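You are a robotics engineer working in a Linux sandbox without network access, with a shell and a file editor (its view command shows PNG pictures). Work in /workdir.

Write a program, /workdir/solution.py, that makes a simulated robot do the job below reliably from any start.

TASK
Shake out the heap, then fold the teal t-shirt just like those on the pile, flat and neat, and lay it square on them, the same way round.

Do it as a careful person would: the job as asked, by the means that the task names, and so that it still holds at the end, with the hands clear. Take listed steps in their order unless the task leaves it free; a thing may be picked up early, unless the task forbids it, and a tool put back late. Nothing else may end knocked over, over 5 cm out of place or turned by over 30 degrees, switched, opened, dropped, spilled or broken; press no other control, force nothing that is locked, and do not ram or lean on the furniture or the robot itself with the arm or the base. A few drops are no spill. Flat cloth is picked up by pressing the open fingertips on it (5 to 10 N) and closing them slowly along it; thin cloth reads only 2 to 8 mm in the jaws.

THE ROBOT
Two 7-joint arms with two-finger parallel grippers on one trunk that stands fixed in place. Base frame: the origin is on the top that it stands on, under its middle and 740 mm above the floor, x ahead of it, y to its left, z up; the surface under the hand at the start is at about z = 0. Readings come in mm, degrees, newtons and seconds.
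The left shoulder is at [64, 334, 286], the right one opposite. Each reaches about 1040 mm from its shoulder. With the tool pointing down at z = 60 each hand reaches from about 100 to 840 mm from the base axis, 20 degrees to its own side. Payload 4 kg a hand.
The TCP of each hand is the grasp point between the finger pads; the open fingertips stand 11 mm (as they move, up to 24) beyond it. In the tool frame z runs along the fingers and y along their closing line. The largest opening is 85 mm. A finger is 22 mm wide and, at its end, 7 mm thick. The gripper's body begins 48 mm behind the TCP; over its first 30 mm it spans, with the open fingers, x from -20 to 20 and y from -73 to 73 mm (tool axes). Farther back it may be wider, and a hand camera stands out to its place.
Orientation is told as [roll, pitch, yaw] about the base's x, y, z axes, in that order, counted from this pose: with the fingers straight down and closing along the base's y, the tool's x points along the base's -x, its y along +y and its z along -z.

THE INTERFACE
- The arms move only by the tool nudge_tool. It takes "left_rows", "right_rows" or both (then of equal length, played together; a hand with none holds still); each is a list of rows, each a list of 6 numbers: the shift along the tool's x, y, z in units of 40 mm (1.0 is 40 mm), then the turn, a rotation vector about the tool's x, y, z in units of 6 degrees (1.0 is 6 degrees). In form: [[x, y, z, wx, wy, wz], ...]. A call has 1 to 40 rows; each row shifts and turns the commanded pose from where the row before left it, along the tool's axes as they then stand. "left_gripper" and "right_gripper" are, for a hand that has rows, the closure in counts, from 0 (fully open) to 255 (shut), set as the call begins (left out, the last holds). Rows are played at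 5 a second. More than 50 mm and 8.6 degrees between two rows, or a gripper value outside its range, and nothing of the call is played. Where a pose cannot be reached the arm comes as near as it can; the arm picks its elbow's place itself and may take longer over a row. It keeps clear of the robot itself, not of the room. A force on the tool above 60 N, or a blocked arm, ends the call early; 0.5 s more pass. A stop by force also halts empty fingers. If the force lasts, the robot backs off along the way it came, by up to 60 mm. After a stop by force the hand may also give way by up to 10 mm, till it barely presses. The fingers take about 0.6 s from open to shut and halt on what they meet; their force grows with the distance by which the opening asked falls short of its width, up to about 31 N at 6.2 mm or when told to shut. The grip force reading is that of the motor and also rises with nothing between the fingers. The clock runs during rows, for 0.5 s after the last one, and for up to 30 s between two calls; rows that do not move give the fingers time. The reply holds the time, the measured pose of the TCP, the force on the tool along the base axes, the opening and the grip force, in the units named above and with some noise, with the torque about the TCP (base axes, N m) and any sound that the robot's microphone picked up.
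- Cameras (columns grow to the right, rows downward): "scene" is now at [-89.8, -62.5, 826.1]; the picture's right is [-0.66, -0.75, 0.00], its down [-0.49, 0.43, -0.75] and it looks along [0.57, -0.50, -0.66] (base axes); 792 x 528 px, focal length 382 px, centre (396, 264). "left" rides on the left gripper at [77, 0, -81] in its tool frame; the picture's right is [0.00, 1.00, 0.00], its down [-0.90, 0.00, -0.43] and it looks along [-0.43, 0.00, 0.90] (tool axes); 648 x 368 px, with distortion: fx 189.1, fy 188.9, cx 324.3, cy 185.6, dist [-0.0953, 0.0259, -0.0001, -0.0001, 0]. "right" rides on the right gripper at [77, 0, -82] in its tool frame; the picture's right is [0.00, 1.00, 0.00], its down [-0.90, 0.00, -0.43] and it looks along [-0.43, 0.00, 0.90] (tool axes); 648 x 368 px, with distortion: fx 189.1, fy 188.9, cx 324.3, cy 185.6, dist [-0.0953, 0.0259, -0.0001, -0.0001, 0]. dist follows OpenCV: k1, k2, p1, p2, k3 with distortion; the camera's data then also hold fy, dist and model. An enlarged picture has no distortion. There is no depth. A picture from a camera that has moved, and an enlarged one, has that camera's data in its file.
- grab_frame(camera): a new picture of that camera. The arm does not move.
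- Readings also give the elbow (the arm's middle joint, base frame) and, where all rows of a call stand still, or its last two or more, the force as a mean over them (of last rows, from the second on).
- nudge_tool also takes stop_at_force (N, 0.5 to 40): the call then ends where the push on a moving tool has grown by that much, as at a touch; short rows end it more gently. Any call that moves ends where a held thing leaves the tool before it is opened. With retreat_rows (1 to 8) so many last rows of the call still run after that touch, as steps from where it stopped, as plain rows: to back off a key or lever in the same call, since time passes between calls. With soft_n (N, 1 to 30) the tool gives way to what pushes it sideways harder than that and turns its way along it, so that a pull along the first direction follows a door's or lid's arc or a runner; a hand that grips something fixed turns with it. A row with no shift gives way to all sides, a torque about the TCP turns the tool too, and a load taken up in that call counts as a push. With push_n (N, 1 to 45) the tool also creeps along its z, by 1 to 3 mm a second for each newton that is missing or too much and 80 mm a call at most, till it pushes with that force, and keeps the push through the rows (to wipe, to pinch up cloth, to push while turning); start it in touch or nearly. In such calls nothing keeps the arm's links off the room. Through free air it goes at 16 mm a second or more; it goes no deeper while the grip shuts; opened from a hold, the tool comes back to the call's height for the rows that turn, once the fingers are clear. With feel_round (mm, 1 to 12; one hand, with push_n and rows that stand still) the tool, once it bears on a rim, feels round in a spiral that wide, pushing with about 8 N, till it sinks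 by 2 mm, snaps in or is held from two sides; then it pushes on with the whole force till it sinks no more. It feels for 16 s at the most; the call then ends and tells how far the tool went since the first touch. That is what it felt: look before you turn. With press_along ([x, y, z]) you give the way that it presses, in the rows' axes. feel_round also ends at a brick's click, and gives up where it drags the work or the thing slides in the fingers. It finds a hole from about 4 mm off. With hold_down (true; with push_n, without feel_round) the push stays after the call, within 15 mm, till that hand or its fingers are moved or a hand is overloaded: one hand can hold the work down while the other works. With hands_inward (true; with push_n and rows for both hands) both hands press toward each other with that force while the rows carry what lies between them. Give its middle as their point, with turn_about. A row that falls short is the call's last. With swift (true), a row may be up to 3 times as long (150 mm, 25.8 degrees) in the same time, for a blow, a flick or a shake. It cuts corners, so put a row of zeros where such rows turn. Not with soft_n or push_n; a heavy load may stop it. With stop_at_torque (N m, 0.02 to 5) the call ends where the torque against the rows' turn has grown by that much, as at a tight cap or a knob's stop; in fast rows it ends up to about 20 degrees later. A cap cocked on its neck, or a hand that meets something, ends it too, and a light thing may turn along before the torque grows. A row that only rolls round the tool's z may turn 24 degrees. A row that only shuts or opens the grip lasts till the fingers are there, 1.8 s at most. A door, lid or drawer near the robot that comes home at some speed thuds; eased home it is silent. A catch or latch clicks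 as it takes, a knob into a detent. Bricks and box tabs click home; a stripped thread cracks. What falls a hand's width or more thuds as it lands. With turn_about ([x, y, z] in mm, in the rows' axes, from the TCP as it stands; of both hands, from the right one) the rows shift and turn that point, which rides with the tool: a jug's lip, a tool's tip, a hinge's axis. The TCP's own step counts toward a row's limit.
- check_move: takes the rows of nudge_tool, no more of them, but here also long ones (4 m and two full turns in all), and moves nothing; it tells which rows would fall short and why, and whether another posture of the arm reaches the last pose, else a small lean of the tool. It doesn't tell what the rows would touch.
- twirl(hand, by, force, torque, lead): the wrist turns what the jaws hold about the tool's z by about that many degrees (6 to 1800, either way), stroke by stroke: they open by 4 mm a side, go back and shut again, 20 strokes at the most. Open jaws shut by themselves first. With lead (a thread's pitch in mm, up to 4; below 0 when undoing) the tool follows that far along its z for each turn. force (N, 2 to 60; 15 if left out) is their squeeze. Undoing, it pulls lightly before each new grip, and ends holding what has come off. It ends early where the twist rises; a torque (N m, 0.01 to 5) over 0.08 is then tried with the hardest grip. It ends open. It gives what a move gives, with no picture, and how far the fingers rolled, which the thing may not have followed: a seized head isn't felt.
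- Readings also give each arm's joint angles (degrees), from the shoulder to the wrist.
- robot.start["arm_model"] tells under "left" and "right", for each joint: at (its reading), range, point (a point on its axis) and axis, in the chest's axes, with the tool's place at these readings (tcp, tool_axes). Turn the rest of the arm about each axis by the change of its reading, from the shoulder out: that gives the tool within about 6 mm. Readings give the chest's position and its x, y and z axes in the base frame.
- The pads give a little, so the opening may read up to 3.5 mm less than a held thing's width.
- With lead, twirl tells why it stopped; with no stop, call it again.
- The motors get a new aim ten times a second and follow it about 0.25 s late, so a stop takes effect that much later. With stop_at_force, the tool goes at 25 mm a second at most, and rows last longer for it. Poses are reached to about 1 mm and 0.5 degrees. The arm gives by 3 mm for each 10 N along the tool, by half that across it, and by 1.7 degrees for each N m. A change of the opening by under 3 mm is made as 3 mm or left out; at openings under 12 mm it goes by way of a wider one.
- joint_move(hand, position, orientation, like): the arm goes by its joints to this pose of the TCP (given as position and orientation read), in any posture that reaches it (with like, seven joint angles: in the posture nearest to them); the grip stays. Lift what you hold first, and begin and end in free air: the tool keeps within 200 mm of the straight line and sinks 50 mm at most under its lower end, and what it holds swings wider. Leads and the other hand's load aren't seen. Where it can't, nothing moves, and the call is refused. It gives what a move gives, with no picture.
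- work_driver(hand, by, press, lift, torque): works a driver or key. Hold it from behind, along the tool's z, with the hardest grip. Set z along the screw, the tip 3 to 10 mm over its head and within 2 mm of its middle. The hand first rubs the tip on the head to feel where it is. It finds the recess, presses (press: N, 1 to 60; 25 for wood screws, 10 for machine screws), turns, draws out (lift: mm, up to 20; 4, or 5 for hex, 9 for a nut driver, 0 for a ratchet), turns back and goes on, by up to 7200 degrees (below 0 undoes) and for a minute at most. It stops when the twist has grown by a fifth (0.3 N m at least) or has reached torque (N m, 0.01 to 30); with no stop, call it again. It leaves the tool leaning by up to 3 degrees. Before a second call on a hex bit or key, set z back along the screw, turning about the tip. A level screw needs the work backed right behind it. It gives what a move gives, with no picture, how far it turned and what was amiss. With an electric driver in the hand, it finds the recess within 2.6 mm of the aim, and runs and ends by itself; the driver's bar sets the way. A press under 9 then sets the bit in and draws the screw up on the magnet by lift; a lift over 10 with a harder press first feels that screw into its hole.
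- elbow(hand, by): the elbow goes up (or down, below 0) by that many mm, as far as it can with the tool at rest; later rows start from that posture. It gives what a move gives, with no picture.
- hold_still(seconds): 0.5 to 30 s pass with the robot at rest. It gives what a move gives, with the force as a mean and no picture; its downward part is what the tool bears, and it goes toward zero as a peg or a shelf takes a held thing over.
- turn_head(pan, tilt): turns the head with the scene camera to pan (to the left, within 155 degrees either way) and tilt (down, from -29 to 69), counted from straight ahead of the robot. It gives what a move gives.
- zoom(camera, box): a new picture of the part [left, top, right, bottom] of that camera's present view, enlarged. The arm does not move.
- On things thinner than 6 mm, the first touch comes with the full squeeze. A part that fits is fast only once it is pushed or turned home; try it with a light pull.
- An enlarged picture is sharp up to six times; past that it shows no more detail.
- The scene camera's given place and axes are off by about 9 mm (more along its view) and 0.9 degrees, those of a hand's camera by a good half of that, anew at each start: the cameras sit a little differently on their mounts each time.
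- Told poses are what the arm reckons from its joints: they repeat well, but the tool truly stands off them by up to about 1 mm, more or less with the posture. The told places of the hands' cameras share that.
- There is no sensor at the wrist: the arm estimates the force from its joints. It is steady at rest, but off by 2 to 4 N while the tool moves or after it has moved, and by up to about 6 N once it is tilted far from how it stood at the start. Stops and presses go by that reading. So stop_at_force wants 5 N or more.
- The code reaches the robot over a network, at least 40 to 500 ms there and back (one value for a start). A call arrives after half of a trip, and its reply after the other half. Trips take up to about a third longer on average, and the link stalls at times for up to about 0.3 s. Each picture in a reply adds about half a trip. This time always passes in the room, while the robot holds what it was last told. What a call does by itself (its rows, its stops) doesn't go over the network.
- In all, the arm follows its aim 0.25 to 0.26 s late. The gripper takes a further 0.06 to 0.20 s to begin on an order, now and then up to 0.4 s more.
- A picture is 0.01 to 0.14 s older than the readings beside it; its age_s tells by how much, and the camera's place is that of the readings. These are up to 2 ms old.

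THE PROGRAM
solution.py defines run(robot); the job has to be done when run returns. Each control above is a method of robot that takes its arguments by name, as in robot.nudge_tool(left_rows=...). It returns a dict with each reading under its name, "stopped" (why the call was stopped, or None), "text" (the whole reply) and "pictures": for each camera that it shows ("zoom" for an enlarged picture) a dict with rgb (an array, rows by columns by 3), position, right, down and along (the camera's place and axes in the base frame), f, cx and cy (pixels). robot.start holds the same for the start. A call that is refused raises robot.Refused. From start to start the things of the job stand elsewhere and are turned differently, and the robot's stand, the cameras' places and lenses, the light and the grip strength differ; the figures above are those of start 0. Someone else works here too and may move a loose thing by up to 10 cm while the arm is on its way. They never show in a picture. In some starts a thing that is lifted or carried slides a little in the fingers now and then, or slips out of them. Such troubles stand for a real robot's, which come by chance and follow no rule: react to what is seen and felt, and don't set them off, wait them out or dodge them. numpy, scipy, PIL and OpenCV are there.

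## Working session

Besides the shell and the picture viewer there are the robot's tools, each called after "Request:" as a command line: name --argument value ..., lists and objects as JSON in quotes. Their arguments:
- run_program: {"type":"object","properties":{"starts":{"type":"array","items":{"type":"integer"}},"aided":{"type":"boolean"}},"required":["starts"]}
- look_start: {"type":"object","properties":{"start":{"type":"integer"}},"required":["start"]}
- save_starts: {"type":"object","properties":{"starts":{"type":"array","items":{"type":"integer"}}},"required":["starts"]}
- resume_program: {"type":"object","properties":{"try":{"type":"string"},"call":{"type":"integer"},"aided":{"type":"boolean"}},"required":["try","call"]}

Start 0 reads:
time_s: 0.0
left_position: [457.6, -49.5, 372.5]
left_orientation: [0.0, -0.1, 0.1]
left_contact_force: [0.0, 0.0, 0.0]
left_wrist_torque: [0.0, 0.0, 0.0]
left_opening: 85.3
left_finger_force: 0.0
left_joint angles: [44.1, 34.5, 1.4, 46.4, -0.7, 99.0, 136.8]
left_elbow: [235.2, 168.0, 632.0]
right_position: [433.2, -595.1, 311.9]
right_orientation: [0.0, 0.0, 0.1]
right_contact_force: [0.0, 0.0, 0.0]
right_wrist_torque: [0.0, 0.0, 0.0]
right_opening: 85.3
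right_finger_force: 0.0
right_joint angles: [-20.2, 21.1, 22.8, 80.6, -8.1, 79.9, -136.9]
right_elbow: [202.0, -389.1, 676.9]
chest position: [-0.2, -0.2, 285.6]
chest axes: [[1.0, 0.0004, 0.0], [-0.0004, 1.0, 0.0], [0.0, 0.0, 1.0]]
head pan, tilt: [-41.4, 41.1]
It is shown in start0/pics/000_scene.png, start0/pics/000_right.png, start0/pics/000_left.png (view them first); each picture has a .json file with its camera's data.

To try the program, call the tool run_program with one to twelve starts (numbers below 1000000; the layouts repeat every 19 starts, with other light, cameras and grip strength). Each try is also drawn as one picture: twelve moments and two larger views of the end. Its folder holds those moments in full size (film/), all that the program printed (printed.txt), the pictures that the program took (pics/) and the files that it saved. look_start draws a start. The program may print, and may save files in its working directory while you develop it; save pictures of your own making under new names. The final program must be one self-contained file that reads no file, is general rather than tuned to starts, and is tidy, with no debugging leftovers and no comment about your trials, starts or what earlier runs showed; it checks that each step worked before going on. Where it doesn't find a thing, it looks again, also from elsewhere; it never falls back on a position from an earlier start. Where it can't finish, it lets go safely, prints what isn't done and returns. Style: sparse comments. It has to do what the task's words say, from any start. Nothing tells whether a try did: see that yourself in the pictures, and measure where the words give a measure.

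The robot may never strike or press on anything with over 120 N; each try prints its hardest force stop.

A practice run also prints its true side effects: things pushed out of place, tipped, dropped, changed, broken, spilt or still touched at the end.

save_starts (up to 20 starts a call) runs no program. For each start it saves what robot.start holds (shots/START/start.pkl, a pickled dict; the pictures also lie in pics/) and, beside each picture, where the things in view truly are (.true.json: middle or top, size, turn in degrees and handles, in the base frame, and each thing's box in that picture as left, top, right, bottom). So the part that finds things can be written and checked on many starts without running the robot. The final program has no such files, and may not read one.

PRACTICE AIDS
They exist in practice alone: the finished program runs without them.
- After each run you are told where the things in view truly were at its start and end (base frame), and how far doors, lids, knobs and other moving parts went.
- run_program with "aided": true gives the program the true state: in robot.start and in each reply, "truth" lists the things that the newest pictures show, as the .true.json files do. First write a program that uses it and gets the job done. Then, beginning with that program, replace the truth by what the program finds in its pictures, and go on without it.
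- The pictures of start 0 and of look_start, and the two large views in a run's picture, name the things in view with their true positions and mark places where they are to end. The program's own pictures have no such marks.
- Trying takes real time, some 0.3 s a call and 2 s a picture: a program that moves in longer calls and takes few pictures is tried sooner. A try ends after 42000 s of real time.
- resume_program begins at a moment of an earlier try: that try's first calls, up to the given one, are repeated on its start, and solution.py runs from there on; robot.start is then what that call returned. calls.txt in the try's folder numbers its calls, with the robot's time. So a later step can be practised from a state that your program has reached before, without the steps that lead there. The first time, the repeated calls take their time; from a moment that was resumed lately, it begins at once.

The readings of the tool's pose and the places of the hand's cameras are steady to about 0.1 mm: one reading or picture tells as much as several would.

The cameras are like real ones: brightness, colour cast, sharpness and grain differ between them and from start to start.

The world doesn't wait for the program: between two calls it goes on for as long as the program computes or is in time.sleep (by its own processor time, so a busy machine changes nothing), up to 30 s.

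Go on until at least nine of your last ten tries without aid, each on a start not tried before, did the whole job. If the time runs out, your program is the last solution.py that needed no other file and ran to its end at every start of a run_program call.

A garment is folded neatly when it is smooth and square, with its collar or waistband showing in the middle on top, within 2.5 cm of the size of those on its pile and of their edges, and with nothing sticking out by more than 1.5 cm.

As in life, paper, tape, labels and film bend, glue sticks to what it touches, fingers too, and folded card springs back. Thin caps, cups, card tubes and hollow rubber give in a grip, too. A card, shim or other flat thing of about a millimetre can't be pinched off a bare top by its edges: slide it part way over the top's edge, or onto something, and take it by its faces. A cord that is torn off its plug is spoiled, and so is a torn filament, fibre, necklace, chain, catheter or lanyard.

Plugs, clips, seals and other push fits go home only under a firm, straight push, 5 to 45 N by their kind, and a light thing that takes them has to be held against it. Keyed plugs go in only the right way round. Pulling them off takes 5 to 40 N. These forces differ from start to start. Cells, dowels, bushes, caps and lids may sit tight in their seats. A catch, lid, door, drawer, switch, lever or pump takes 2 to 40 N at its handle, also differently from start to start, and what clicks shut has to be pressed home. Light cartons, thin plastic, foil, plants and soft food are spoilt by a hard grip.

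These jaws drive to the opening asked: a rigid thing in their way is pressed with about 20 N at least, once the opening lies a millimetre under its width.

```bash
cd /workdir; ls -laR . | head -50; cat start0/pics/*.json; nproc; free -g; python3 -V; pip list 2>/dev/null
```

```text
.:
total 16
drwxr-xr-x  4 agent agent 4096 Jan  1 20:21 .
drwxr-xr-x 22 root  root  4096 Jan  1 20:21 ..
drwxr-xr-x  2 agent agent 4096 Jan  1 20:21 pics
drwxr-xr-x  3 agent agent 4096 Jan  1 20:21 start0

./pics:
total 8
drwxr-xr-x 2 agent agent 4096 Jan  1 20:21 .
drwxr-xr-x 4 agent agent 4096 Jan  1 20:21 ..

./start0:
total 12
drwxr-xr-x 3 agent agent 4096 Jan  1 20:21 .
drwxr-xr-x 4 agent agent 4096 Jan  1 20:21 ..
drwxr-xr-x 2 agent agent 4096 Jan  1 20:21 pics

./start0/pics:
total 1308
drwxr-xr-x 2 agent agent   4096 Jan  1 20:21 .
drwxr-xr-x 3 agent agent   4096 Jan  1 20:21 ..
-rw-r--r-- 1 agent agent    271 Jan  1  1970 000_left.json
-rw-r--r-- 1 agent agent 347945 Jan  1  1970 000_left.png
-rw-r--r-- 1 agent agent    272 Jan  1  1970 000_right.json
-rw-r--r-- 1 agent agent 304858 Jan  1  1970 000_right.png
-rw-r--r-- 1 agent agent    196 Jan  1  1970 000_scene.json
-rw-r--r-- 1 agent agent 660465 Jan  1  1970 000_scene.png
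{"position": [380.0, -49.4, 453.2], "right": [-0.0014, 1.0, -0.0001], "down": [0.901, 0.0013, 0.4337], "along": [0.4337, 0.0004, -0.901], "f": 189.1, "cx": 324.3, "cy": 185.6, "fy": 188.9, "dist": [-0.0953, 0.0259, -0.0001, -0.0001, 0], "model": "radial", "age_s": 0.104}{"position": [355.5, -594.8, 393.7], "right": [-0.001, 1.0, -0.0003], "down": [0.9021, 0.001, 0.4315], "along": [0.4315, 0.0002, -0.9021], "f": 189.1, "cx": 324.3, "cy": 185.6, "fy": 188.9, "dist": [-0.0953, 0.0259, -0.0001, -0.0001, 0], "model": "radial", "age_s": 0.119}{"position": [-89.8, -62.5, 826.1], "right": [-0.6612, -0.7502, 0.0], "down": [-0.4929, 0.4345, -0.7538], "along": [0.5655, -0.4984, -0.6571], "f": 381.9, "cx": 396.0, "cy": 264.0, "age_s": 0.099}2
               total        used        free      shared  buff/cache   available
Mem:               3           0           3           0           0           3
Swap:              0           0           0
Python 3.13.15
```

View /workdir/start0/pics/000_scene.png

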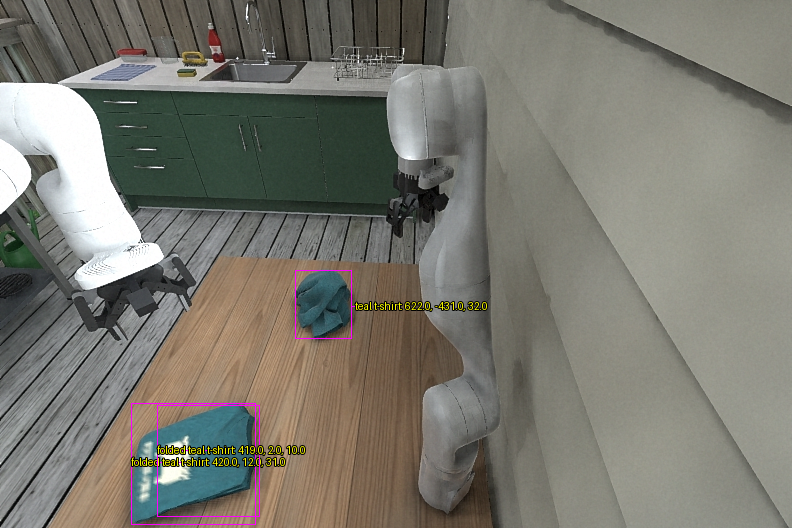

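View /workdir/start0/pics/000_right.png

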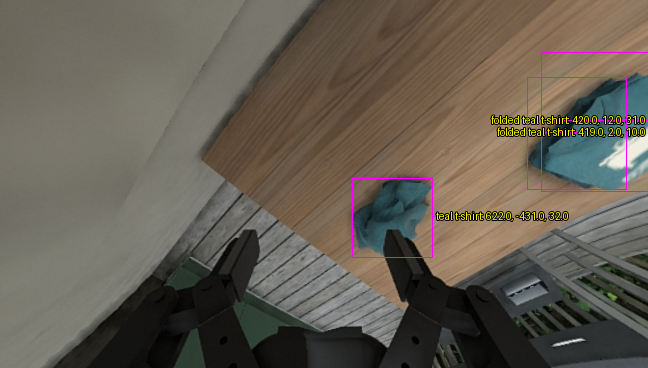

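View /workdir/start0/pics/000_left.png

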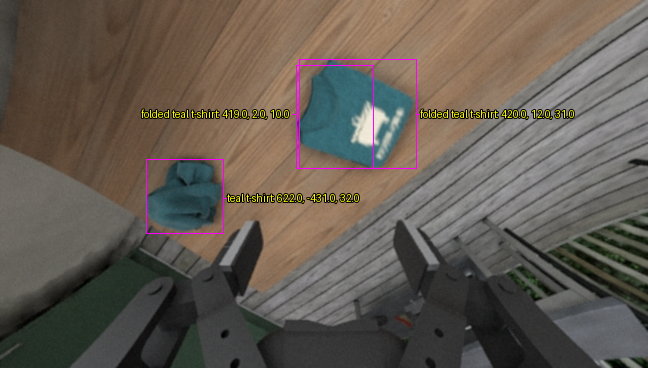

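Request:
save_starts --starts '[0,1,2,3,4,5,6,7,8,9,10,11,12,13,14,15,16,17,18]'

```text
shots/0: start.pkl, pics/000_scene.true.json, pics/000_right.true.json, pics/000_left.true.json
shots/1: start.pkl, pics/000_scene.true.json, pics/000_right.true.json, pics/000_left.true.json
shots/2: start.pkl, pics/000_scene.true.json, pics/000_right.true.json, pics/000_left.true.json
shots/3: start.pkl, pics/000_scene.true.json, pics/000_right.true.json, pics/000_left.true.json
shots/4: start.pkl, pics/000_scene.true.json, pics/000_right.true.json, pics/000_left.true.json
shots/5: start.pkl, pics/000_scene.true.json, pics/000_right.true.json, pics/000_left.true.json
shots/6: start.pkl, pics/000_scene.true.json, pics/000_right.true.json, pics/000_left.true.json
shots/7: start.pkl, pics/000_scene.true.json, pics/000_right.true.json, pics/000_left.true.json
shots/8: start.pkl, pics/000_scene.true.json, pics/000_right.true.json, pics/000_left.true.json
shots/9: start.pkl, pics/000_scene.true.json, pics/000_right.true.json, pics/000_left.true.json
shots/10: start.pkl, pics/000_scene.true.json, pics/000_right.true.json, pics/000_left.true.json
shots/11: start.pkl, pics/000_scene.true.json, pics/000_right.true.json, pics/000_left.true.json
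shots/12: start.pkl, pics/000_scene.true.json, pics/000_right.true.json, pics/000_left.true.json
shots/13: start.pkl, pics/000_scene.true.json, pics/000_right.true.json, pics/000_left.true.json
shots/14: start.pkl, pics/000_scene.true.json, pics/000_right.true.json, pics/000_left.true.json
shots/15: start.pkl, pics/000_scene.true.json, pics/000_right.true.json, pics/000_left.true.json
shots/16: start.pkl, pics/000_scene.true.json, pics/000_right.true.json, pics/000_left.true.json
shots/17: start.pkl, pics/000_scene.true.json, pics/000_right.true.json, pics/000_left.true.json
shots/18: start.pkl, pics/000_scene.true.json, pics/000_right.true.json, pics/000_left.true.json
```

```bash
cd /workdir; python3 -c "
import numpy, scipy, cv2, PIL; print(numpy.__version__, scipy.__version__, cv2.__version__, PIL.__version__)"; ls -R shots | head -40; which gcc g++ cc clang; python3 -c "import matplotlib"; python3 -c "import numba"; python3 -c "import mujoco"
```

```text
2.3.5 1.16.1 4.12.0 12.3.0
shots:
0
1
10
11
12
13
14
15
16
17
18
2
3
4
5
6
7
8
9

shots/0:
pics
start.pkl

shots/0/pics:
000_left.json
000_left.png
000_left.true.json
000_right.json
000_right.png
000_right.true.json
000_scene.json
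000_scene.png
000_scene.true.json

shots/1:
pics
start.pkl
which: no gcc in (/usr/local/sbin:/usr/local/bin:/usr/sbin:/usr/bin:/sbin:/bin)
which: no g++ in (/usr/local/sbin:/usr/local/bin:/usr/sbin:/usr/bin:/sbin:/bin)
which: no cc in (/usr/local/sbin:/usr/local/bin:/usr/sbin:/usr/bin:/sbin:/bin)
which: no clang in (/usr/local/sbin:/usr/local/bin:/usr/sbin:/usr/bin:/sbin:/bin)
Traceback (most recent call last):
  File "<string>", line 1, in <module>
    import matplotlib
ModuleNotFoundError: No module named 'matplotlib'
Traceback (most recent call last):
  File "<string>", line 1, in <module>
    import numba
ModuleNotFoundError: No module named 'numba'
```

```bash
cd /workdir; mkdir -p v; python3 - <<'E'
import pickle, json, numpy as np, cv2
ims=[]
for i in range(19):
    s=pickle.load(open(f'shots/{i}/start.pkl','rb'))
    im=s['pictures']['scene']['rgb'][:,:,::-1].copy()
    im=cv2.resize(im,(528,352),interpolation=cv2.INTER_AREA)
    cv2.putText(im,str(i),(5,25),0,0.9,(0,0,255),2)
    ims.append(im)
    print(i,s['left_position'],s['right_position'],s.get('head pan, tilt'), s['pictures']['scene']['position'], s['pictures']['scene']['f'])
    for t in json.load(open(f'shots/{i}/pics/000_scene.true.json')): print('    ',t)
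ims.append(np.zeros_like(ims[0]))
cv2.imwrite('v/a.png',np.vstack([np.hstack(ims[r*3:r*3+3]) for r in range(3)]))
ims.append(np.zeros_like(ims[0]))
cv2.imwrite('v/b.png',np.vstack([np.hstack(ims[9+r*3:9+r*3+3]) for r in range(4)]))
E
```

```text
0 [457.6, -49.5, 372.5] [433.2, -595.1, 311.9] [-41.4, 41.1] [-89.8 -62.5 826.1] 381.9
     time_s
     things
1 [458.7, -27.4, 372.7] [383.8, -488.6, 336.5] [-65.0, 44.4] [-121.4  -82.5  820.8] 311.7
     time_s
     things
2 [456.3, -56.5, 372.5] [415.1, -457.3, 316.5] [-42.7, 67.9] [-114.6  -41.9  789. ] 386.1
     time_s
     things
3 [369.3, -72.7, 363.8] [429.4, -588.9, 337.9] [-37.1, 66.6] [-109.1  -38.5  790.4] 398.7
     time_s
     things
4 [543.4, -10.5, 289.7] [483.2, -588.1, 269.6] [-69.3, 44.4] [-128.   -85.   820.7] 354.4
     time_s
     things
5 [431.3, 160.9, 332.1] [427.6, -167.9, 309.2] [-6.1, 65.0] [-94.3  -7.  792.3] 308.3
     time_s
     things
6 [450.5, -90.8, 294.3] [410.8, -622.7, 348.8] [-22.0, 35.7] [-69.1 -36.8 835.1] 372.9
     time_s
     things
7 [459.6, -5.1, 372.4] [428.2, -458.6, 270.5] [-31.8, 57.9] [-95.8 -40.2 801. ] 333.1
     time_s
     things
8 [495.7, 222.5, 280.9] [402.6, -222.6, 294.4] [-4.2, 68.5] [-99.2  -4.5 788.3] 343.2
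     time_s
     things
9 [459.5, -2.9, 372.5] [426.5, -459.8, 268.0] [-65.9, 59.5] [-129.9  -67.2  798.9] 411.6
     time_s
     things
10 [454.5, -67.9, 372.2] [462.8, -593.3, 277.9] [-34.1, 44.0] [-84.6 -51.5 821.4] 360.6
     time_s
     things
11 [453.1, -79.4, 347.1] [392.6, -489.4, 302.8] [-30.6, 47.0] [-84.  -45.  816.7] 332.6
     time_s
     things
12 [458.8, -27.5, 371.4] [374.4, -503.3, 342.5] [-34.5, 54.1] [-93.7 -45.6 806.1] 380.2
     time_s
     things
13 [543.5, -10.2, 308.0] [420.6, -510.2, 322.5] [-5.9, 40.2] [-65.9  -9.7 827.6] 300.1
     time_s
     things
14 [407.9, 213.0, 293.2] [436.3, -146.7, 308.5] [-30.1, 53.9] [-90.1 -40.6 806.5] 303.2
     time_s
     things
15 [451.9, -84.1, 278.6] [414.1, -491.7, 341.9] [-23.2, 62.1] [-95.6 -27.7 795.6] 364.5
     time_s
     things
16 [436.5, 143.2, 349.2] [430.0, -163.4, 360.0] [-6.5, 58.9] [-85.9  -8.4 799.7] 300.4
     time_s
     things
17 [435.9, 146.9, 345.1] [338.7, -164.4, 357.8] [14.6, 51.2] [-78.9  21.2 810.3] 310.6
     time_s
     things
18 [451.7, -85.6, 272.4] [392.9, -488.2, 368.1] [-29.3, 59.8] [-94.8 -36.6 796. ] 305.5
     time_s
     things
```

```bash
cd /workdir; python3 - <<'E'
import pickle, json, numpy as np, cv2
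for i in range(19):
    print(i)
    seen={}
    for c in ['scene','left','right']:
        for t in json.load(open(f'shots/{i}/pics/000_{c}.true.json'))['things']:
            t.pop('box',None)
            seen[json.dumps(t)]=1
    for k in seen: print('   ',k)
E
```

```text
0
    {"name": "teal t-shirt", "centre": [622.0, -431.0, 32.0], "corners": [[734.0, -440.0, 4.0], [534.0, -338.0, 9.0], [513.0, -425.0, 2.0], [724.0, -496.0, 4.0]], "top_z": 112.0, "own_corners": [[693.0, -396.0, 1.0], [629.0, -431.0, 1.0], [540.0, -356.0, 1.0], [701.0, -481.0, 1.0]], "lies_open": 0.2, "neck": [535.0, -439.0, 5.0]}
    {"name": "folded teal t-shirt", "centre": [420.0, 12.0, 31.0], "size": [189.0, 229.0, 21.0], "yaw": 159.0, "tilt": 0, "foot_top_z": [21.0, 42.0]}
    {"name": "folded teal t-shirt", "centre": [419.0, 2.0, 10.0], "size": [189.0, 229.0, 21.0], "yaw": 157.0, "tilt": 0, "foot_top_z": [-2.0, 22.0]}
1
    {"name": "teal t-shirt", "centre": [365.0, -442.0, 32.0], "corners": [[471.0, -404.0, 4.0], [246.0, -394.0, 9.0], [270.0, -489.0, 2.0], [485.0, -459.0, 4.0]], "top_z": 112.0, "own_corners": [[415.0, -381.0, 1.0], [371.0, -439.0, 1.0], [259.0, -408.0, 1.0], [457.0, -455.0, 1.0]], "lies_open": 0.2, "neck": [289.0, -486.0, 5.0]}
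    {"name": "folded teal t-shirt", "centre": [207.0, -36.0, 31.0], "size": [189.0, 229.0, 21.0], "yaw": 134.0, "tilt": 0, "foot_top_z": [21.0, 42.0]}
    {"name": "folded teal t-shirt", "centre": [201.0, -44.0, 10.0], "size": [189.0, 229.0, 21.0], "yaw": 131.0, "tilt": 0, "foot_top_z": [-2.0, 22.0]}
2
    {"name": "teal t-shirt", "centre": [146.0, -190.0, 32.0], "corners": [[232.0, -263.0, 4.0], [130.0, -64.0, 9.0], [62.0, -122.0, 2.0], [191.0, -303.0, 4.0]], "top_z": 112.0, "own_corners": [[225.0, -204.0, 1.0], [152.0, -194.0, 1.0], [124.0, -82.0, 1.0], [181.0, -278.0, 1.0]], "lies_open": 0.2, "neck": [71.0, -146.0, 5.0]}
3
    {"name": "teal t-shirt", "centre": [219.0, -258.0, 32.0], "corners": [[331.0, -267.0, 4.0], [131.0, -165.0, 9.0], [110.0, -252.0, 2.0], [321.0, -323.0, 4.0]], "top_z": 112.0, "own_corners": [[291.0, -223.0, 1.0], [226.0, -258.0, 1.0], [137.0, -183.0, 1.0], [298.0, -308.0, 1.0]], "lies_open": 0.2, "neck": [132.0, -266.0, 5.0]}
4
    {"name": "teal t-shirt", "centre": [133.0, -587.0, 32.0], "corners": [[240.0, -623.0, 4.0], [71.0, -475.0, 9.0], [30.0, -564.0, 2.0], [216.0, -675.0, 4.0]], "top_z": 112.0, "own_corners": [[211.0, -570.0, 1.0], [140.0, -588.0, 1.0], [72.0, -494.0, 1.0], [197.0, -655.0, 1.0]], "lies_open": 0.21, "neck": [47.0, -574.0, 5.0]}
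    {"name": "folded teal t-shirt", "centre": [392.0, -25.0, 31.0], "size": [189.0, 229.0, 21.0], "yaw": 59.0, "tilt": 0, "foot_top_z": [21.0, 42.0]}
    {"name": "folded teal t-shirt", "centre": [384.0, -28.0, 10.0], "size": [189.0, 229.0, 21.0], "yaw": 56.0, "tilt": 0, "foot_top_z": [-2.0, 22.0]}
5
    {"name": "teal t-shirt", "centre": [196.0, -38.0, 32.0], "corners": [[244.0, 64.0, 4.0], [77.0, -87.0, 9.0], [151.0, -138.0, 2.0], [293.0, 34.0, 4.0]], "top_z": 112.0, "own_corners": [[188.0, 41.0, 1.0], [198.0, -31.0, 1.0], [96.0, -88.0, 1.0], [271.0, 18.0, 1.0]], "lies_open": 0.21, "neck": [173.0, -122.0, 5.0]}
6
    {"name": "teal t-shirt", "centre": [523.0, -578.0, 32.0], "corners": [[620.0, -521.0, 4.0], [397.0, -552.0, 9.0], [438.0, -641.0, 2.0], [644.0, -572.0, 4.0]], "top_z": 112.0, "own_corners": [[561.0, -508.0, 1.0], [528.0, -573.0, 1.0], [413.0, -563.0, 1.0], [616.0, -573.0, 1.0]], "lies_open": 0.2, "neck": [456.0, -634.0, 5.0]}
    {"name": "folded teal t-shirt", "centre": [246.0, 3.0, 31.0], "size": [189.0, 229.0, 21.0], "yaw": 124.0, "tilt": 0, "foot_top_z": [21.0, 42.0]}
    {"name": "folded teal t-shirt", "centre": [238.0, -2.0, 10.0], "size": [189.0, 229.0, 21.0], "yaw": 122.0, "tilt": 0, "foot_top_z": [-2.0, 22.0]}
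7
    {"name": "teal t-shirt", "centre": [531.0, -341.0, 32.0], "corners": [[643.0, -337.0, 4.0], [433.0, -259.0, 9.0], [426.0, -357.0, 2.0], [640.0, -394.0, 4.0]], "top_z": 112.0, "own_corners": [[598.0, -298.0, 1.0], [538.0, -340.0, 1.0], [441.0, -276.0, 1.0], [615.0, -382.0, 1.0]], "lies_open": 0.21, "neck": [446.0, -359.0, 5.0]}
    {"name": "folded teal t-shirt", "centre": [364.0, 169.0, 31.0], "size": [189.0, 229.0, 21.0], "yaw": 126.0, "tilt": 0, "foot_top_z": [21.0, 42.0]}
    {"name": "folded teal t-shirt", "centre": [355.0, 164.0, 10.0], "size": [189.0, 229.0, 21.0], "yaw": 123.0, "tilt": 0, "foot_top_z": [-2.0, 22.0]}
8
    {"name": "teal t-shirt", "centre": [308.0, -54.0, 32.0], "corners": [[313.0, 58.0, 4.0], [218.0, -146.0, 9.0], [315.0, -160.0, 2.0], [369.0, 50.0, 4.0]], "top_z": 112.0, "own_corners": [[270.0, 16.0, 1.0], [307.0, -47.0, 1.0], [236.0, -139.0, 1.0], [355.0, 26.0, 1.0]], "lies_open": 0.2, "neck": [320.0, -141.0, 5.0]}
9
    {"name": "teal t-shirt", "centre": [211.0, -502.0, 32.0], "corners": [[282.0, -590.0, 4.0], [217.0, -375.0, 9.0], [135.0, -428.0, 2.0], [234.0, -621.0, 4.0]], "top_z": 112.0, "own_corners": [[285.0, -530.0, 1.0], [216.0, -507.0, 1.0], [209.0, -391.0, 1.0], [229.0, -594.0, 1.0]], "lies_open": 0.21, "neck": [145.0, -445.0, 5.0]}
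    {"name": "folded teal t-shirt", "centre": [366.0, -37.0, 31.0], "size": [189.0, 229.0, 21.0], "yaw": 60.0, "tilt": 0, "foot_top_z": [21.0, 42.0]}
    {"name": "folded teal t-shirt", "centre": [358.0, -40.0, 10.0], "size": [189.0, 229.0, 21.0], "yaw": 58.0, "tilt": 0, "foot_top_z": [-2.0, 22.0]}
10
    {"name": "teal t-shirt", "centre": [485.0, -241.0, 32.0], "corners": [[595.0, -220.0, 4.0], [376.0, -174.0, 9.0], [378.0, -264.0, 2.0], [601.0, -277.0, 4.0]], "top_z": 112.0, "own_corners": [[545.0, -188.0, 1.0], [492.0, -239.0, 1.0], [387.0, -190.0, 1.0], [574.0, -269.0, 1.0]], "lies_open": 0.2, "neck": [403.0, -271.0, 5.0]}
11
    {"name": "teal t-shirt", "centre": [499.0, -453.0, 32.0], "corners": [[594.0, -392.0, 4.0], [373.0, -432.0, 9.0], [417.0, -519.0, 2.0], [620.0, -443.0, 4.0]], "top_z": 112.0, "own_corners": [[535.0, -381.0, 1.0], [505.0, -448.0, 1.0], [389.0, -442.0, 1.0], [592.0, -445.0, 1.0]], "lies_open": 0.2, "neck": [435.0, -512.0, 5.0]}
    {"name": "folded teal t-shirt", "centre": [255.0, -22.0, 31.0], "size": [189.0, 229.0, 21.0], "yaw": 114.0, "tilt": 0, "foot_top_z": [21.0, 42.0]}
    {"name": "folded teal t-shirt", "centre": [250.0, -31.0, 10.0], "size": [189.0, 229.0, 21.0], "yaw": 112.0, "tilt": 0, "foot_top_z": [-2.0, 22.0]}
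12
    {"name": "teal t-shirt", "centre": [199.0, -473.0, 32.0], "corners": [[282.0, -549.0, 4.0], [187.0, -346.0, 9.0], [114.0, -411.0, 2.0], [240.0, -587.0, 4.0]], "top_z": 112.0, "own_corners": [[277.0, -489.0, 1.0], [205.0, -477.0, 1.0], [181.0, -364.0, 1.0], [231.0, -561.0, 1.0]], "lies_open": 0.2, "neck": [125.0, -427.0, 5.0]}
    {"name": "folded teal t-shirt", "centre": [371.0, -113.0, 31.0], "size": [189.0, 229.0, 21.0], "yaw": 68.0, "tilt": 0, "foot_top_z": [21.0, 42.0]}
    {"name": "folded teal t-shirt", "centre": [362.0, -117.0, 10.0], "size": [189.0, 229.0, 21.0], "yaw": 65.0, "tilt": 0, "foot_top_z": [-2.0, 22.0]}
13
    {"name": "teal t-shirt", "centre": [609.0, -430.0, 32.0], "corners": [[713.0, -387.0, 4.0], [489.0, -386.0, 9.0], [509.0, -474.0, 2.0], [730.0, -442.0, 4.0]], "top_z": 112.0, "own_corners": [[657.0, -366.0, 1.0], [615.0, -426.0, 1.0], [502.0, -400.0, 1.0], [702.0, -439.0, 1.0]], "lies_open": 0.2, "neck": [536.0, -476.0, 5.0]}
    {"name": "folded teal t-shirt", "centre": [395.0, -2.0, 31.0], "size": [189.0, 229.0, 21.0], "yaw": 131.0, "tilt": 0, "foot_top_z": [21.0, 42.0]}
    {"name": "folded teal t-shirt", "centre": [388.0, -8.0, 10.0], "size": [189.0, 229.0, 21.0], "yaw": 128.0, "tilt": 0, "foot_top_z": [-2.0, 22.0]}
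14
    {"name": "teal t-shirt", "centre": [359.0, -60.0, 32.0], "corners": [[404.0, 44.0, 4.0], [242.0, -112.0, 9.0], [328.0, -161.0, 2.0], [453.0, 16.0, 4.0]], "top_z": 112.0, "own_corners": [[349.0, 19.0, 1.0], [361.0, -53.0, 1.0], [261.0, -113.0, 1.0], [432.0, -1.0, 1.0]], "lies_open": 0.21, "neck": [338.0, -144.0, 5.0]}
15
    {"name": "teal t-shirt", "centre": [245.0, -266.0, 32.0], "corners": [[337.0, -331.0, 4.0], [218.0, -141.0, 9.0], [153.0, -215.0, 2.0], [299.0, -374.0, 4.0]], "top_z": 112.0, "own_corners": [[325.0, -273.0, 1.0], [252.0, -269.0, 1.0], [214.0, -160.0, 1.0], [287.0, -350.0, 1.0]], "lies_open": 0.21, "neck": [167.0, -228.0, 5.0]}
16
    {"name": "teal t-shirt", "centre": [379.0, -56.0, 32.0], "corners": [[439.0, 39.0, 4.0], [256.0, -90.0, 9.0], [333.0, -151.0, 2.0], [484.0, 3.0, 4.0]], "top_z": 112.0, "own_corners": [[382.0, 23.0, 1.0], [382.0, -50.0, 1.0], [275.0, -93.0, 1.0], [460.0, -10.0, 1.0]], "lies_open": 0.2, "neck": [346.0, -137.0, 5.0]}
17
    {"name": "teal t-shirt", "centre": [315.0, -63.0, 32.0], "corners": [[343.0, 46.0, 4.0], [208.0, -133.0, 9.0], [300.0, -168.0, 2.0], [397.0, 26.0, 4.0]], "top_z": 112.0, "own_corners": [[293.0, 14.0, 1.0], [316.0, -56.0, 1.0], [227.0, -130.0, 1.0], [378.0, 6.0, 1.0]], "lies_open": 0.2, "neck": [308.0, -150.0, 5.0]}
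18
    {"name": "teal t-shirt", "centre": [267.0, -311.0, 32.0], "corners": [[378.0, -324.0, 4.0], [182.0, -215.0, 9.0], [161.0, -311.0, 2.0], [366.0, -380.0, 4.0]], "top_z": 112.0, "own_corners": [[339.0, -278.0, 1.0], [274.0, -311.0, 1.0], [187.0, -233.0, 1.0], [344.0, -364.0, 1.0]], "lies_open": 0.21, "neck": [180.0, -316.0, 5.0]}
    {"name": "folded teal t-shirt", "centre": [362.0, 158.0, 31.0], "size": [189.0, 229.0, 21.0], "yaw": 89.0, "tilt": 0, "foot_top_z": [21.0, 42.0]}
    {"name": "folded teal t-shirt", "centre": [352.0, 157.0, 10.0], "size": [189.0, 229.0, 21.0], "yaw": 86.0, "tilt": 0, "foot_top_z": [-2.0, 22.0]}
```

View /workdir/v/a.png

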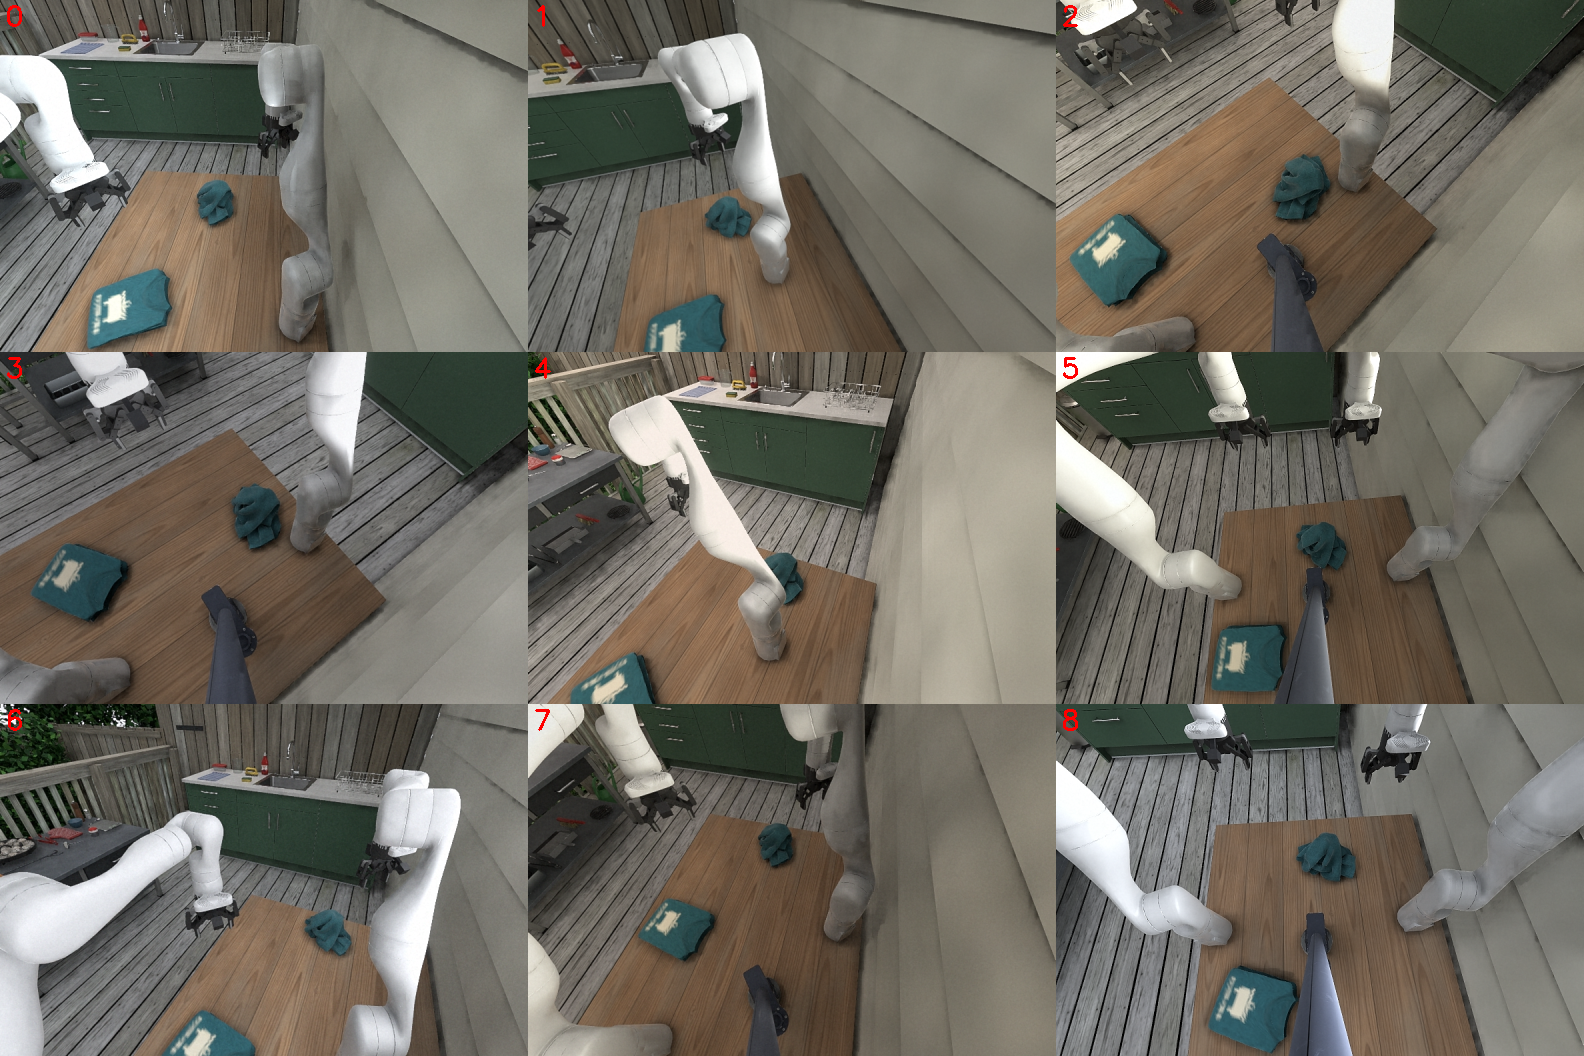

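View /workdir/v/b.png

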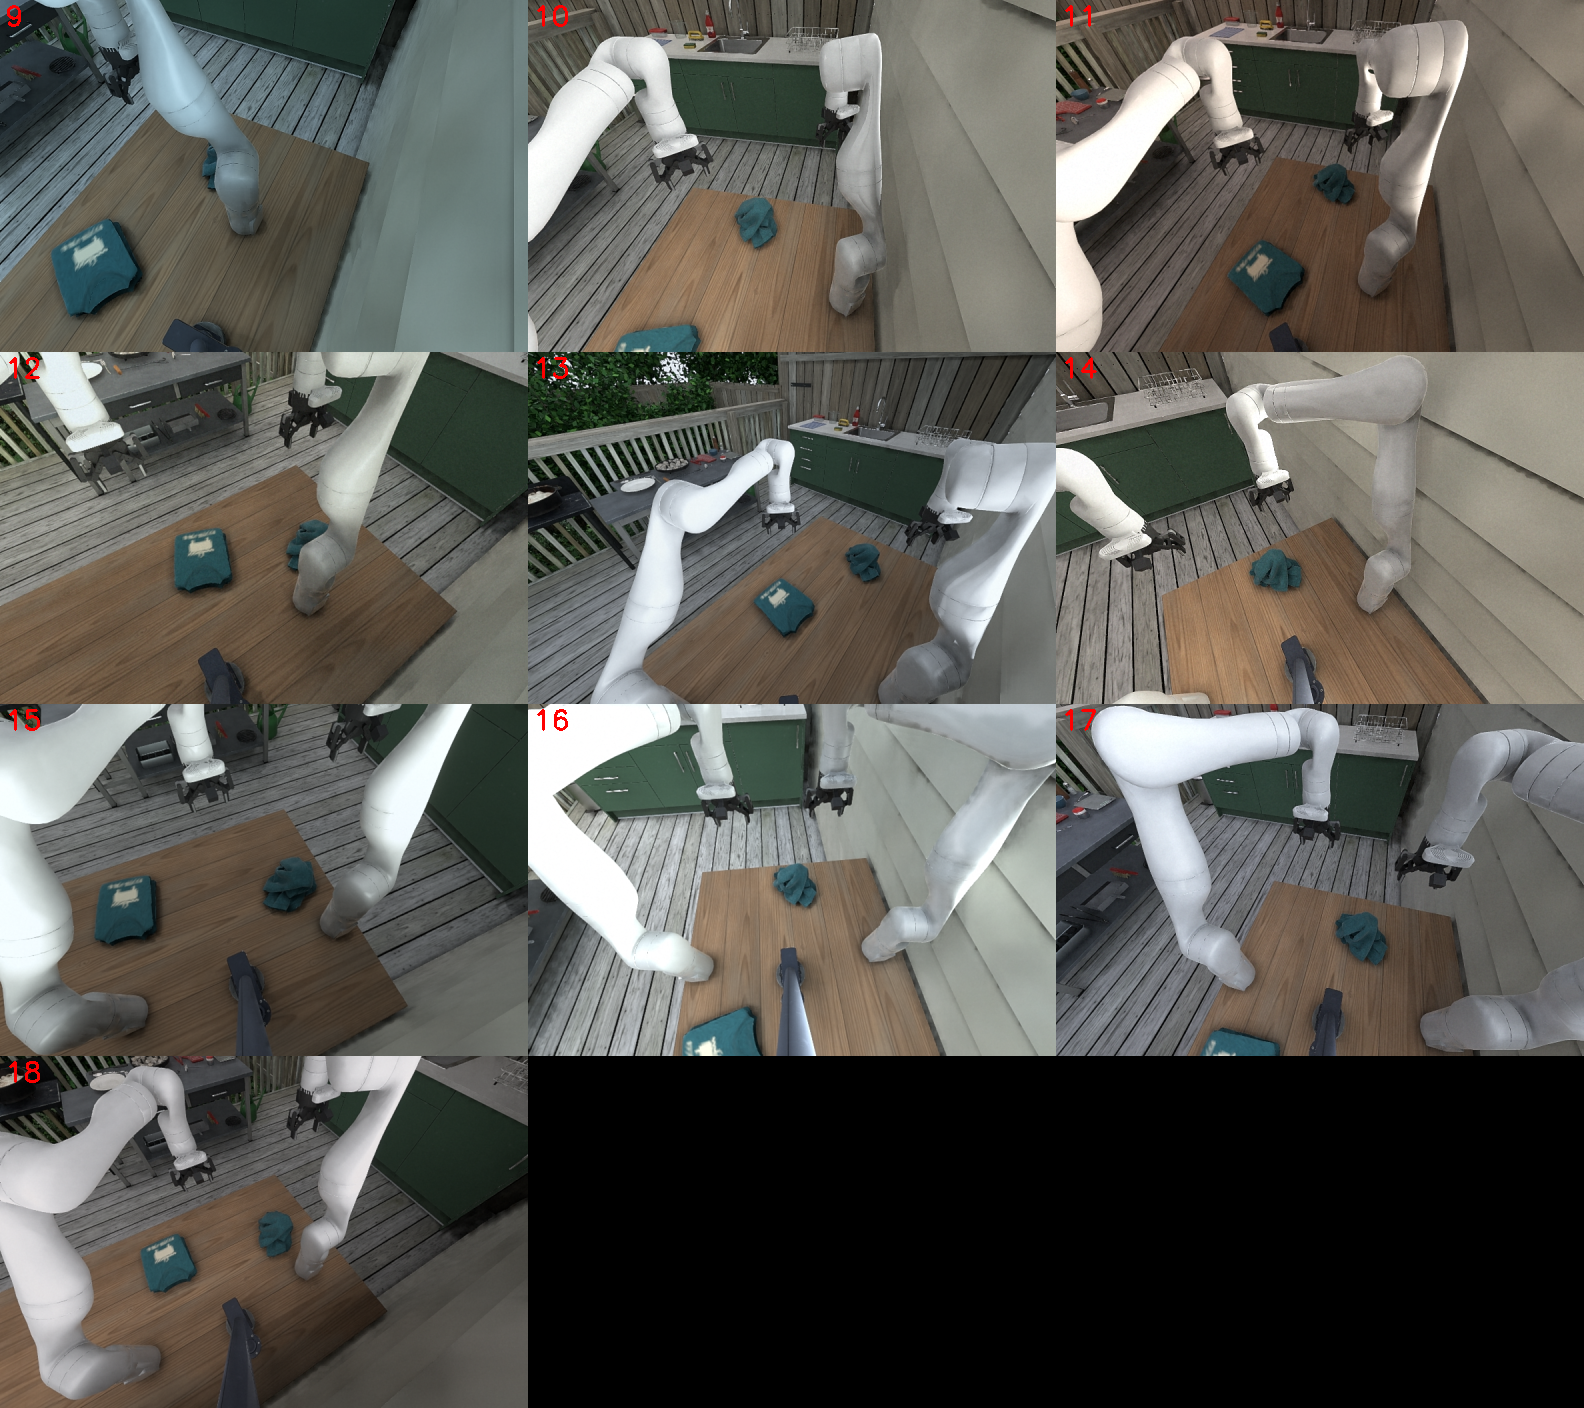

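```bash
cd /workdir; cat > solution.py <<'E'
import numpy as np, cv2, pickle, time
from scipy.spatial.transform import Rotation as Rot
R0=np.diag([-1.,1,-1])
def rot_of(o): return Rot.from_euler('xyz',o,degrees=True).as_matrix()@R0
def proj(p,P):
    d=np.array(P)-p['position']; z=d@p['along']
    return p['cx']+p['f']*(d@p['right'])/z, p['cy']+p['f']*(d@p['down'])/z
def run(robot):
    s=robot.start
    print(s['truth'])
    out=[]
    for pan,tilt in [(-60,60),(0,69),(60,60),(130,60),(-130,60)]:
        r=robot.turn_head(pan=pan,tilt=tilt)
        print(r['text'], list(r['pictures']))
        out.append(r)
    pickle.dump(out,open('looks.pkl','wb'))
    th=s['truth']; th=th['things'] if isinstance(th,dict) else th
    for t in th[:2]:
        c=np.array(t['centre'])
        pan=np.degrees(np.arctan2(c[1],c[0]+130))
        r=robot.turn_head(pan=pan,tilt=55)
        p=r['pictures']['scene']
        u,v=proj(p,c)
        r=robot.zoom(camera='scene',box=[int(u-90),int(v-70),int(u+90),int(v+70)])
        print({k:(v.shape if k=='rgb' else v) for k,v in r['pictures']['zoom'].items()})
    r=robot.zoom(camera='left',box=[270,30,450,190])
    print({k:(v.shape if k=='rgb' else v) for k,v in r['pictures']['zoom'].items()})
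    r=robot.zoom(camera='right',box=[330,160,460,280])
    r=robot.nudge_tool(left_rows=[[0,0,0.5,0,0,0]]*4)
    print(r['text'], list(r['pictures']))
    r=robot.check_move(left_rows=[[0,0,0.5,0,0,0]]*4)
    print(r)
E
```

```text
(no output)
```

Request:
run_program --starts '[0]' --aided true

```text
start 0: the program crashed; ended at 13 s after 6 calls; force stops 0; side effects: none; picture: runs/002_start0/film.png
truly, at the start (base frame, mm): teal t-shirt middle [622.0, -431.0, 32.0], its own corners (two of the hem, then the upper outer ends) [[693.0, -396.0, 1.0], [629.0, -431.0, 1.0], [540.0, -356.0, 1.0], [701.0, -481.0, 1.0]], the middle of its top edge [535.0, -439.0, 5.0], 20% lying open; folded teal t-shirt middle [420.0, 12.0, 31.0], turned 159.0 degrees; folded teal t-shirt middle [419.0, 2.0, 10.0], turned 157.0 degrees
truly, at the end (base frame, mm): teal t-shirt middle [622.0, -431.0, 32.0], its own corners (two of the hem, then the upper outer ends) [[693.0, -396.0, 1.0], [629.0, -431.0, 1.0], [540.0, -356.0, 1.0], [701.0, -481.0, 1.0]], the middle of its top edge [535.0, -439.0, 5.0], 20% lying open; folded teal t-shirt middle [420.0, 12.0, 31.0], turned 159.0 degrees; folded teal t-shirt middle [419.0, 2.0, 10.0], turned 157.0 degrees
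372.4]
left_orientation: [0.0, -0.1, 0.1]
left_contact_force: [0.1, -0.3, 0.4]
left_wrist_torque: [0.05, 0.04, 0.01]
left_opening: 85.3
left_finger_force: 0.0
left_joint angles: [44.1, 34.5, 1.4, 46.4, -0.7, 99.0, 136.8]
left_elbow: [235.2, 168.0, 632.0]
right_position: [433.2, -595.1, 311.8]
right_orientation: [0.0, 0.0, 0.1]
right_contact_force: [0.0, -0.4, -0.4]
right_wrist_torque: [0.01, 0.0, 0.03]
right_opening: 85.3
right_finger_force: 0.1
right_joint angles: [-20.2, 21.1, 22.8, 80.6, -8.1, 79.9, -136.9]
right_elbow: [202.0, -389.1, 676.9]
chest position: [0.1, 0.1, 285.6]
chest axes: [[1.0, 0.0, 0.0], [0.0, 1.0, 0.0], [0.0, 0.0, 1.0]]
head pan, tilt: [59.9, 60.0] []
time_s: 6.6
left_position: [457.9, -49.4, 372.4]
left_orientation: [0.0, -0.1, 0.1]
left_contact_force: [0.1, -0.6, 0.0]
left_wrist_torque: [0.09, 0.05, 0.0]
left_opening: 85.3
left_finger_force: 0.0
left_joint angles: [44.1, 34.5, 1.4, 46.4, -0.7, 99.0, 136.8]
left_elbow: [235.2, 168.0, 632.0]
right_position: [433.2, -595.1, 311.8]
right_orientation: [0.0, 0.0, 0.1]
right_contact_force: [0.0, -0.3, -0.3]
right_wrist_torque: [0.01, -0.01, 0.03]
right_opening: 85.3
right_finger_force: 0.1
right_joint angles: [-20.2, 21.1, 22.8, 80.6, -8.1, 79.9, -136.9]
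right_elbow: [202.0, -389.1, 676.9]
chest position: [0.1, 0.1, 285.6]
chest axes: [[1.0, 0.0, 0.0], [0.0, 1.0, 0.0], [0.0, 0.0, 1.0]]
head pan, tilt: [129.9, 60.0] []
time_s: 10.7
left_position: [457.9, -49.4, 372.4]
left_orientation: [0.0, -0.1, 0.1]
left_contact_force: [0.3, -0.3, 0.3]
left_wrist_torque: [0.04, 0.06, 0.01]
left_opening: 85.3
left_finger_force: 0.1
left_joint angles: [44.1, 34.5, 1.4, 46.4, -0.7, 99.0, 136.8]
left_elbow: [235.2, 168.0, 632.0]
right_position: [433.2, -595.1, 311.8]
right_orientation: [0.0, 0.0, 0.1]
right_contact_force: [0.1, -0.3, -0.4]
right_wrist_torque: [0.0, 0.0, 0.03]
right_opening: 85.3
right_finger_force: 0.0
right_joint angles: [-20.2, 21.1, 22.8, 80.6, -8.1, 79.9, -136.9]
right_elbow: [202.0, -389.1, 676.9]
chest position: [0.1, 0.1, 285.6]
chest axes: [[1.0, 0.0, 0.0], [0.0, 1.0, 0.0], [0.0, 0.0, 1.0]]
head pan, tilt: [-130.0, 59.9] []
Traceback (most recent call last):
  File "solution.py", line 22, in run
    p=r['pictures']['scene']
      ~~~~~~~~~~~~~^^^^^^^^^
KeyError: 'scene'
```

```bash
cd /workdir; cat > solution.py <<'E'
import numpy as np, cv2, pickle, time
from scipy.spatial.transform import Rotation as Rot
def proj(p,P):
    d=np.array(P)-p['position']; z=d@p['along']
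    return p['cx']+p['f']*(d@p['right'])/z, p['cy']+p['f']*(d@p['down'])/z
def run(robot):
    s=robot.start
    print(s['truth'])
    out=[]
    for pan,tilt in [(-60,60),(0,69),(60,60),(130,60),(-130,60)]:
        r=robot.turn_head(pan=pan,tilt=tilt)
        r=robot.grab_frame(camera='scene')
        out.append(r)
    print(r['text'], list(r))
    pickle.dump(out,open('looks.pkl','wb'))
    th=s['truth']; th=th['things'] if isinstance(th,dict) else th
    for t in th[:2]:
        c=np.array(t['centre'])
        pan=np.degrees(np.arctan2(c[1],c[0]+130))
        r=robot.turn_head(pan=pan,tilt=55)
        r=robot.grab_frame(camera='scene')
        p=r['pictures']['scene']
        u,v=proj(p,c)
        r=robot.zoom(camera='scene',box=[int(u-90),int(v-70),int(u+90),int(v+70)])
        print({k:(v.shape if k=='rgb' else v) for k,v in r['pictures']['zoom'].items()})
    r=robot.zoom(camera='left',box=[270,30,450,190])
    print({k:(v.shape if k=='rgb' else v) for k,v in r['pictures']['zoom'].items()})
    r=robot.zoom(camera='right',box=[330,160,460,280])
    r=robot.nudge_tool(left_rows=[[0,0,0.5,0,0,0]]*4)
    print(r['text'], list(r['pictures']))
    r=robot.check_move(left_rows=[[0,0,0.5,0,0,0]]*4)
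    print(r)
    r=robot.check_move(left_rows=[[-5,0,0,0,0,0]]*4)
    print(r)
E
```

```text
(no output)
```

Request:
run_program --starts '[0]' --aided true

```text
start 0: the program ran to its end; ended at 17 s after 21 calls; force stops 0; side effects: none; picture: runs/003_start0/film.png
truly, at the start (base frame, mm): teal t-shirt middle [622.0, -431.0, 32.0], its own corners (two of the hem, then the upper outer ends) [[693.0, -396.0, 1.0], [629.0, -431.0, 1.0], [540.0, -356.0, 1.0], [701.0, -481.0, 1.0]], the middle of its top edge [535.0, -439.0, 5.0], 20% lying open; folded teal t-shirt middle [420.0, 12.0, 31.0], turned 159.0 degrees; folded teal t-shirt middle [419.0, 2.0, 10.0], turned 157.0 degrees
truly, at the end (base frame, mm): teal t-shirt middle [622.0, -431.0, 32.0], its own corners (two of the hem, then the upper outer ends) [[693.0, -396.0, 1.0], [629.0, -431.0, 1.0], [540.0, -356.0, 1.0], [701.0, -481.0, 1.0]], the middle of its top edge [535.0, -439.0, 5.0], 20% lying open; folded teal t-shirt middle [420.0, 12.0, 31.0], turned 159.0 degrees; folded teal t-shirt middle [419.0, 2.0, 10.0], turned 157.0 degrees
t_orientation: [0.0, -0.1, 0.1]
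left_contact_force: [2.4, -0.8, 1.6]
left_wrist_torque: [0.18, 0.22, 0.1]
left_opening: 85.3
left_finger_force: 0.0
left_joint angles: [43.6, 34.2, 0.2, 61.6, 0.0, 84.1, 136.4]
left_elbow: [235.0, 171.0, 634.0]
right_position: [433.2, -595.1, 311.9]
right_orientation: [0.0, 0.0, 0.1]
right_contact_force: [0.0, -0.4, -0.4]
right_wrist_torque: [0.01, 0.0, 0.04]
right_opening: 85.3
right_finger_force: 0.1
right_joint angles: [-20.2, 21.1, 22.8, 80.6, -8.1, 79.9, -136.9]
right_elbow: [202.0, -389.1, 676.9]
left joints allow a turn about the tool's z of: [50.0, -340.0]
chest position: [0.1, 0.1, 285.6]
chest axes: [[1.0, 0.0, 0.0], [0.0, 1.0, 0.0], [0.0, 0.0, 1.0]]
head pan, tilt: [1.3, 55.0] []
{'stopped': None, 'text': 'every row is in reach', 'every row is in reach': '', 'truth': [{'name': 'teal t-shirt', 'centre': [622.0, -431.0, 32.0], 'corners': [[734.0, -440.0, 4.0], [534.0, -338.0, 9.0], [513.0, -425.0, 2.0], [724.0, -496.0, 4.0]], 'top_z': 112.0, 'own_corners': [[693.0, -396.0, 1.0], [629.0, -431.0, 1.0], [540.0, -356.0, 1.0], [701.0, -481.0, 1.0]], 'lies_open': 0.2, 'neck': [535.0, -439.0, 5.0]}, {'name': 'folded teal t-shirt', 'centre': [420.0, 12.0, 31.0], 'size': [189.0, 229.0, 21.0], 'yaw': 159.0, 'tilt': 0, 'foot_top_z': [21.0, 42.0]}, {'name': 'folded teal t-shirt', 'centre': [419.0, 2.0, 10.0], 'size': [189.0, 229.0, 21.0], 'yaw': 157.0, 'tilt': 0, 'foot_top_z': [-2.0, 22.0]}], 'pictures': {}}
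{'stopped': None, 'text': 'left hand would fall short: row 1, 2, 3, 4 (row 1: joint 4 at its end (1 is at the shoulder); short by 52.0 mm and 0.0 degrees; no clear posture reaches the last pose from here)', 'left hand would fall short': 'row 1, 2, 3, 4 (row 1: joint 4 at its end (1 is at the shoulder); short by 52.0 mm and 0.0 degrees; no clear posture reaches the last pose from here)', 'truth': [{'name': 'teal t-shirt', 'centre': [622.0, -431.0, 32.0], 'corners': [[734.0, -440.0, 4.0], [534.0, -338.0, 9.0], [513.0, -425.0, 2.0], [724.0, -496.0, 4.0]], 'top_z': 112.0, 'own_corners': [[693.0, -396.0, 1.0], [629.0, -431.0, 1.0], [540.0, -356.0, 1.0], [701.0, -481.0, 1.0]], 'lies_open': 0.2, 'neck': [535.0, -439.0, 5.0]}, {'name': 'folded teal t-shirt', 'centre': [420.0, 12.0, 31.0], 'size': [189.0, 229.0, 21.0], 'yaw': 159.0, 'tilt': 0, 'foot_top_z': [21.0, 42.0]}, {'name': 'folded teal t-shirt', 'centre': [419.0, 2.0, 10.0], 'size': [189.0, 229.0, 21.0], 'yaw': 157.0, 'tilt': 0, 'foot_top_z': [-2.0, 22.0]}], 'pictures': {}}
```

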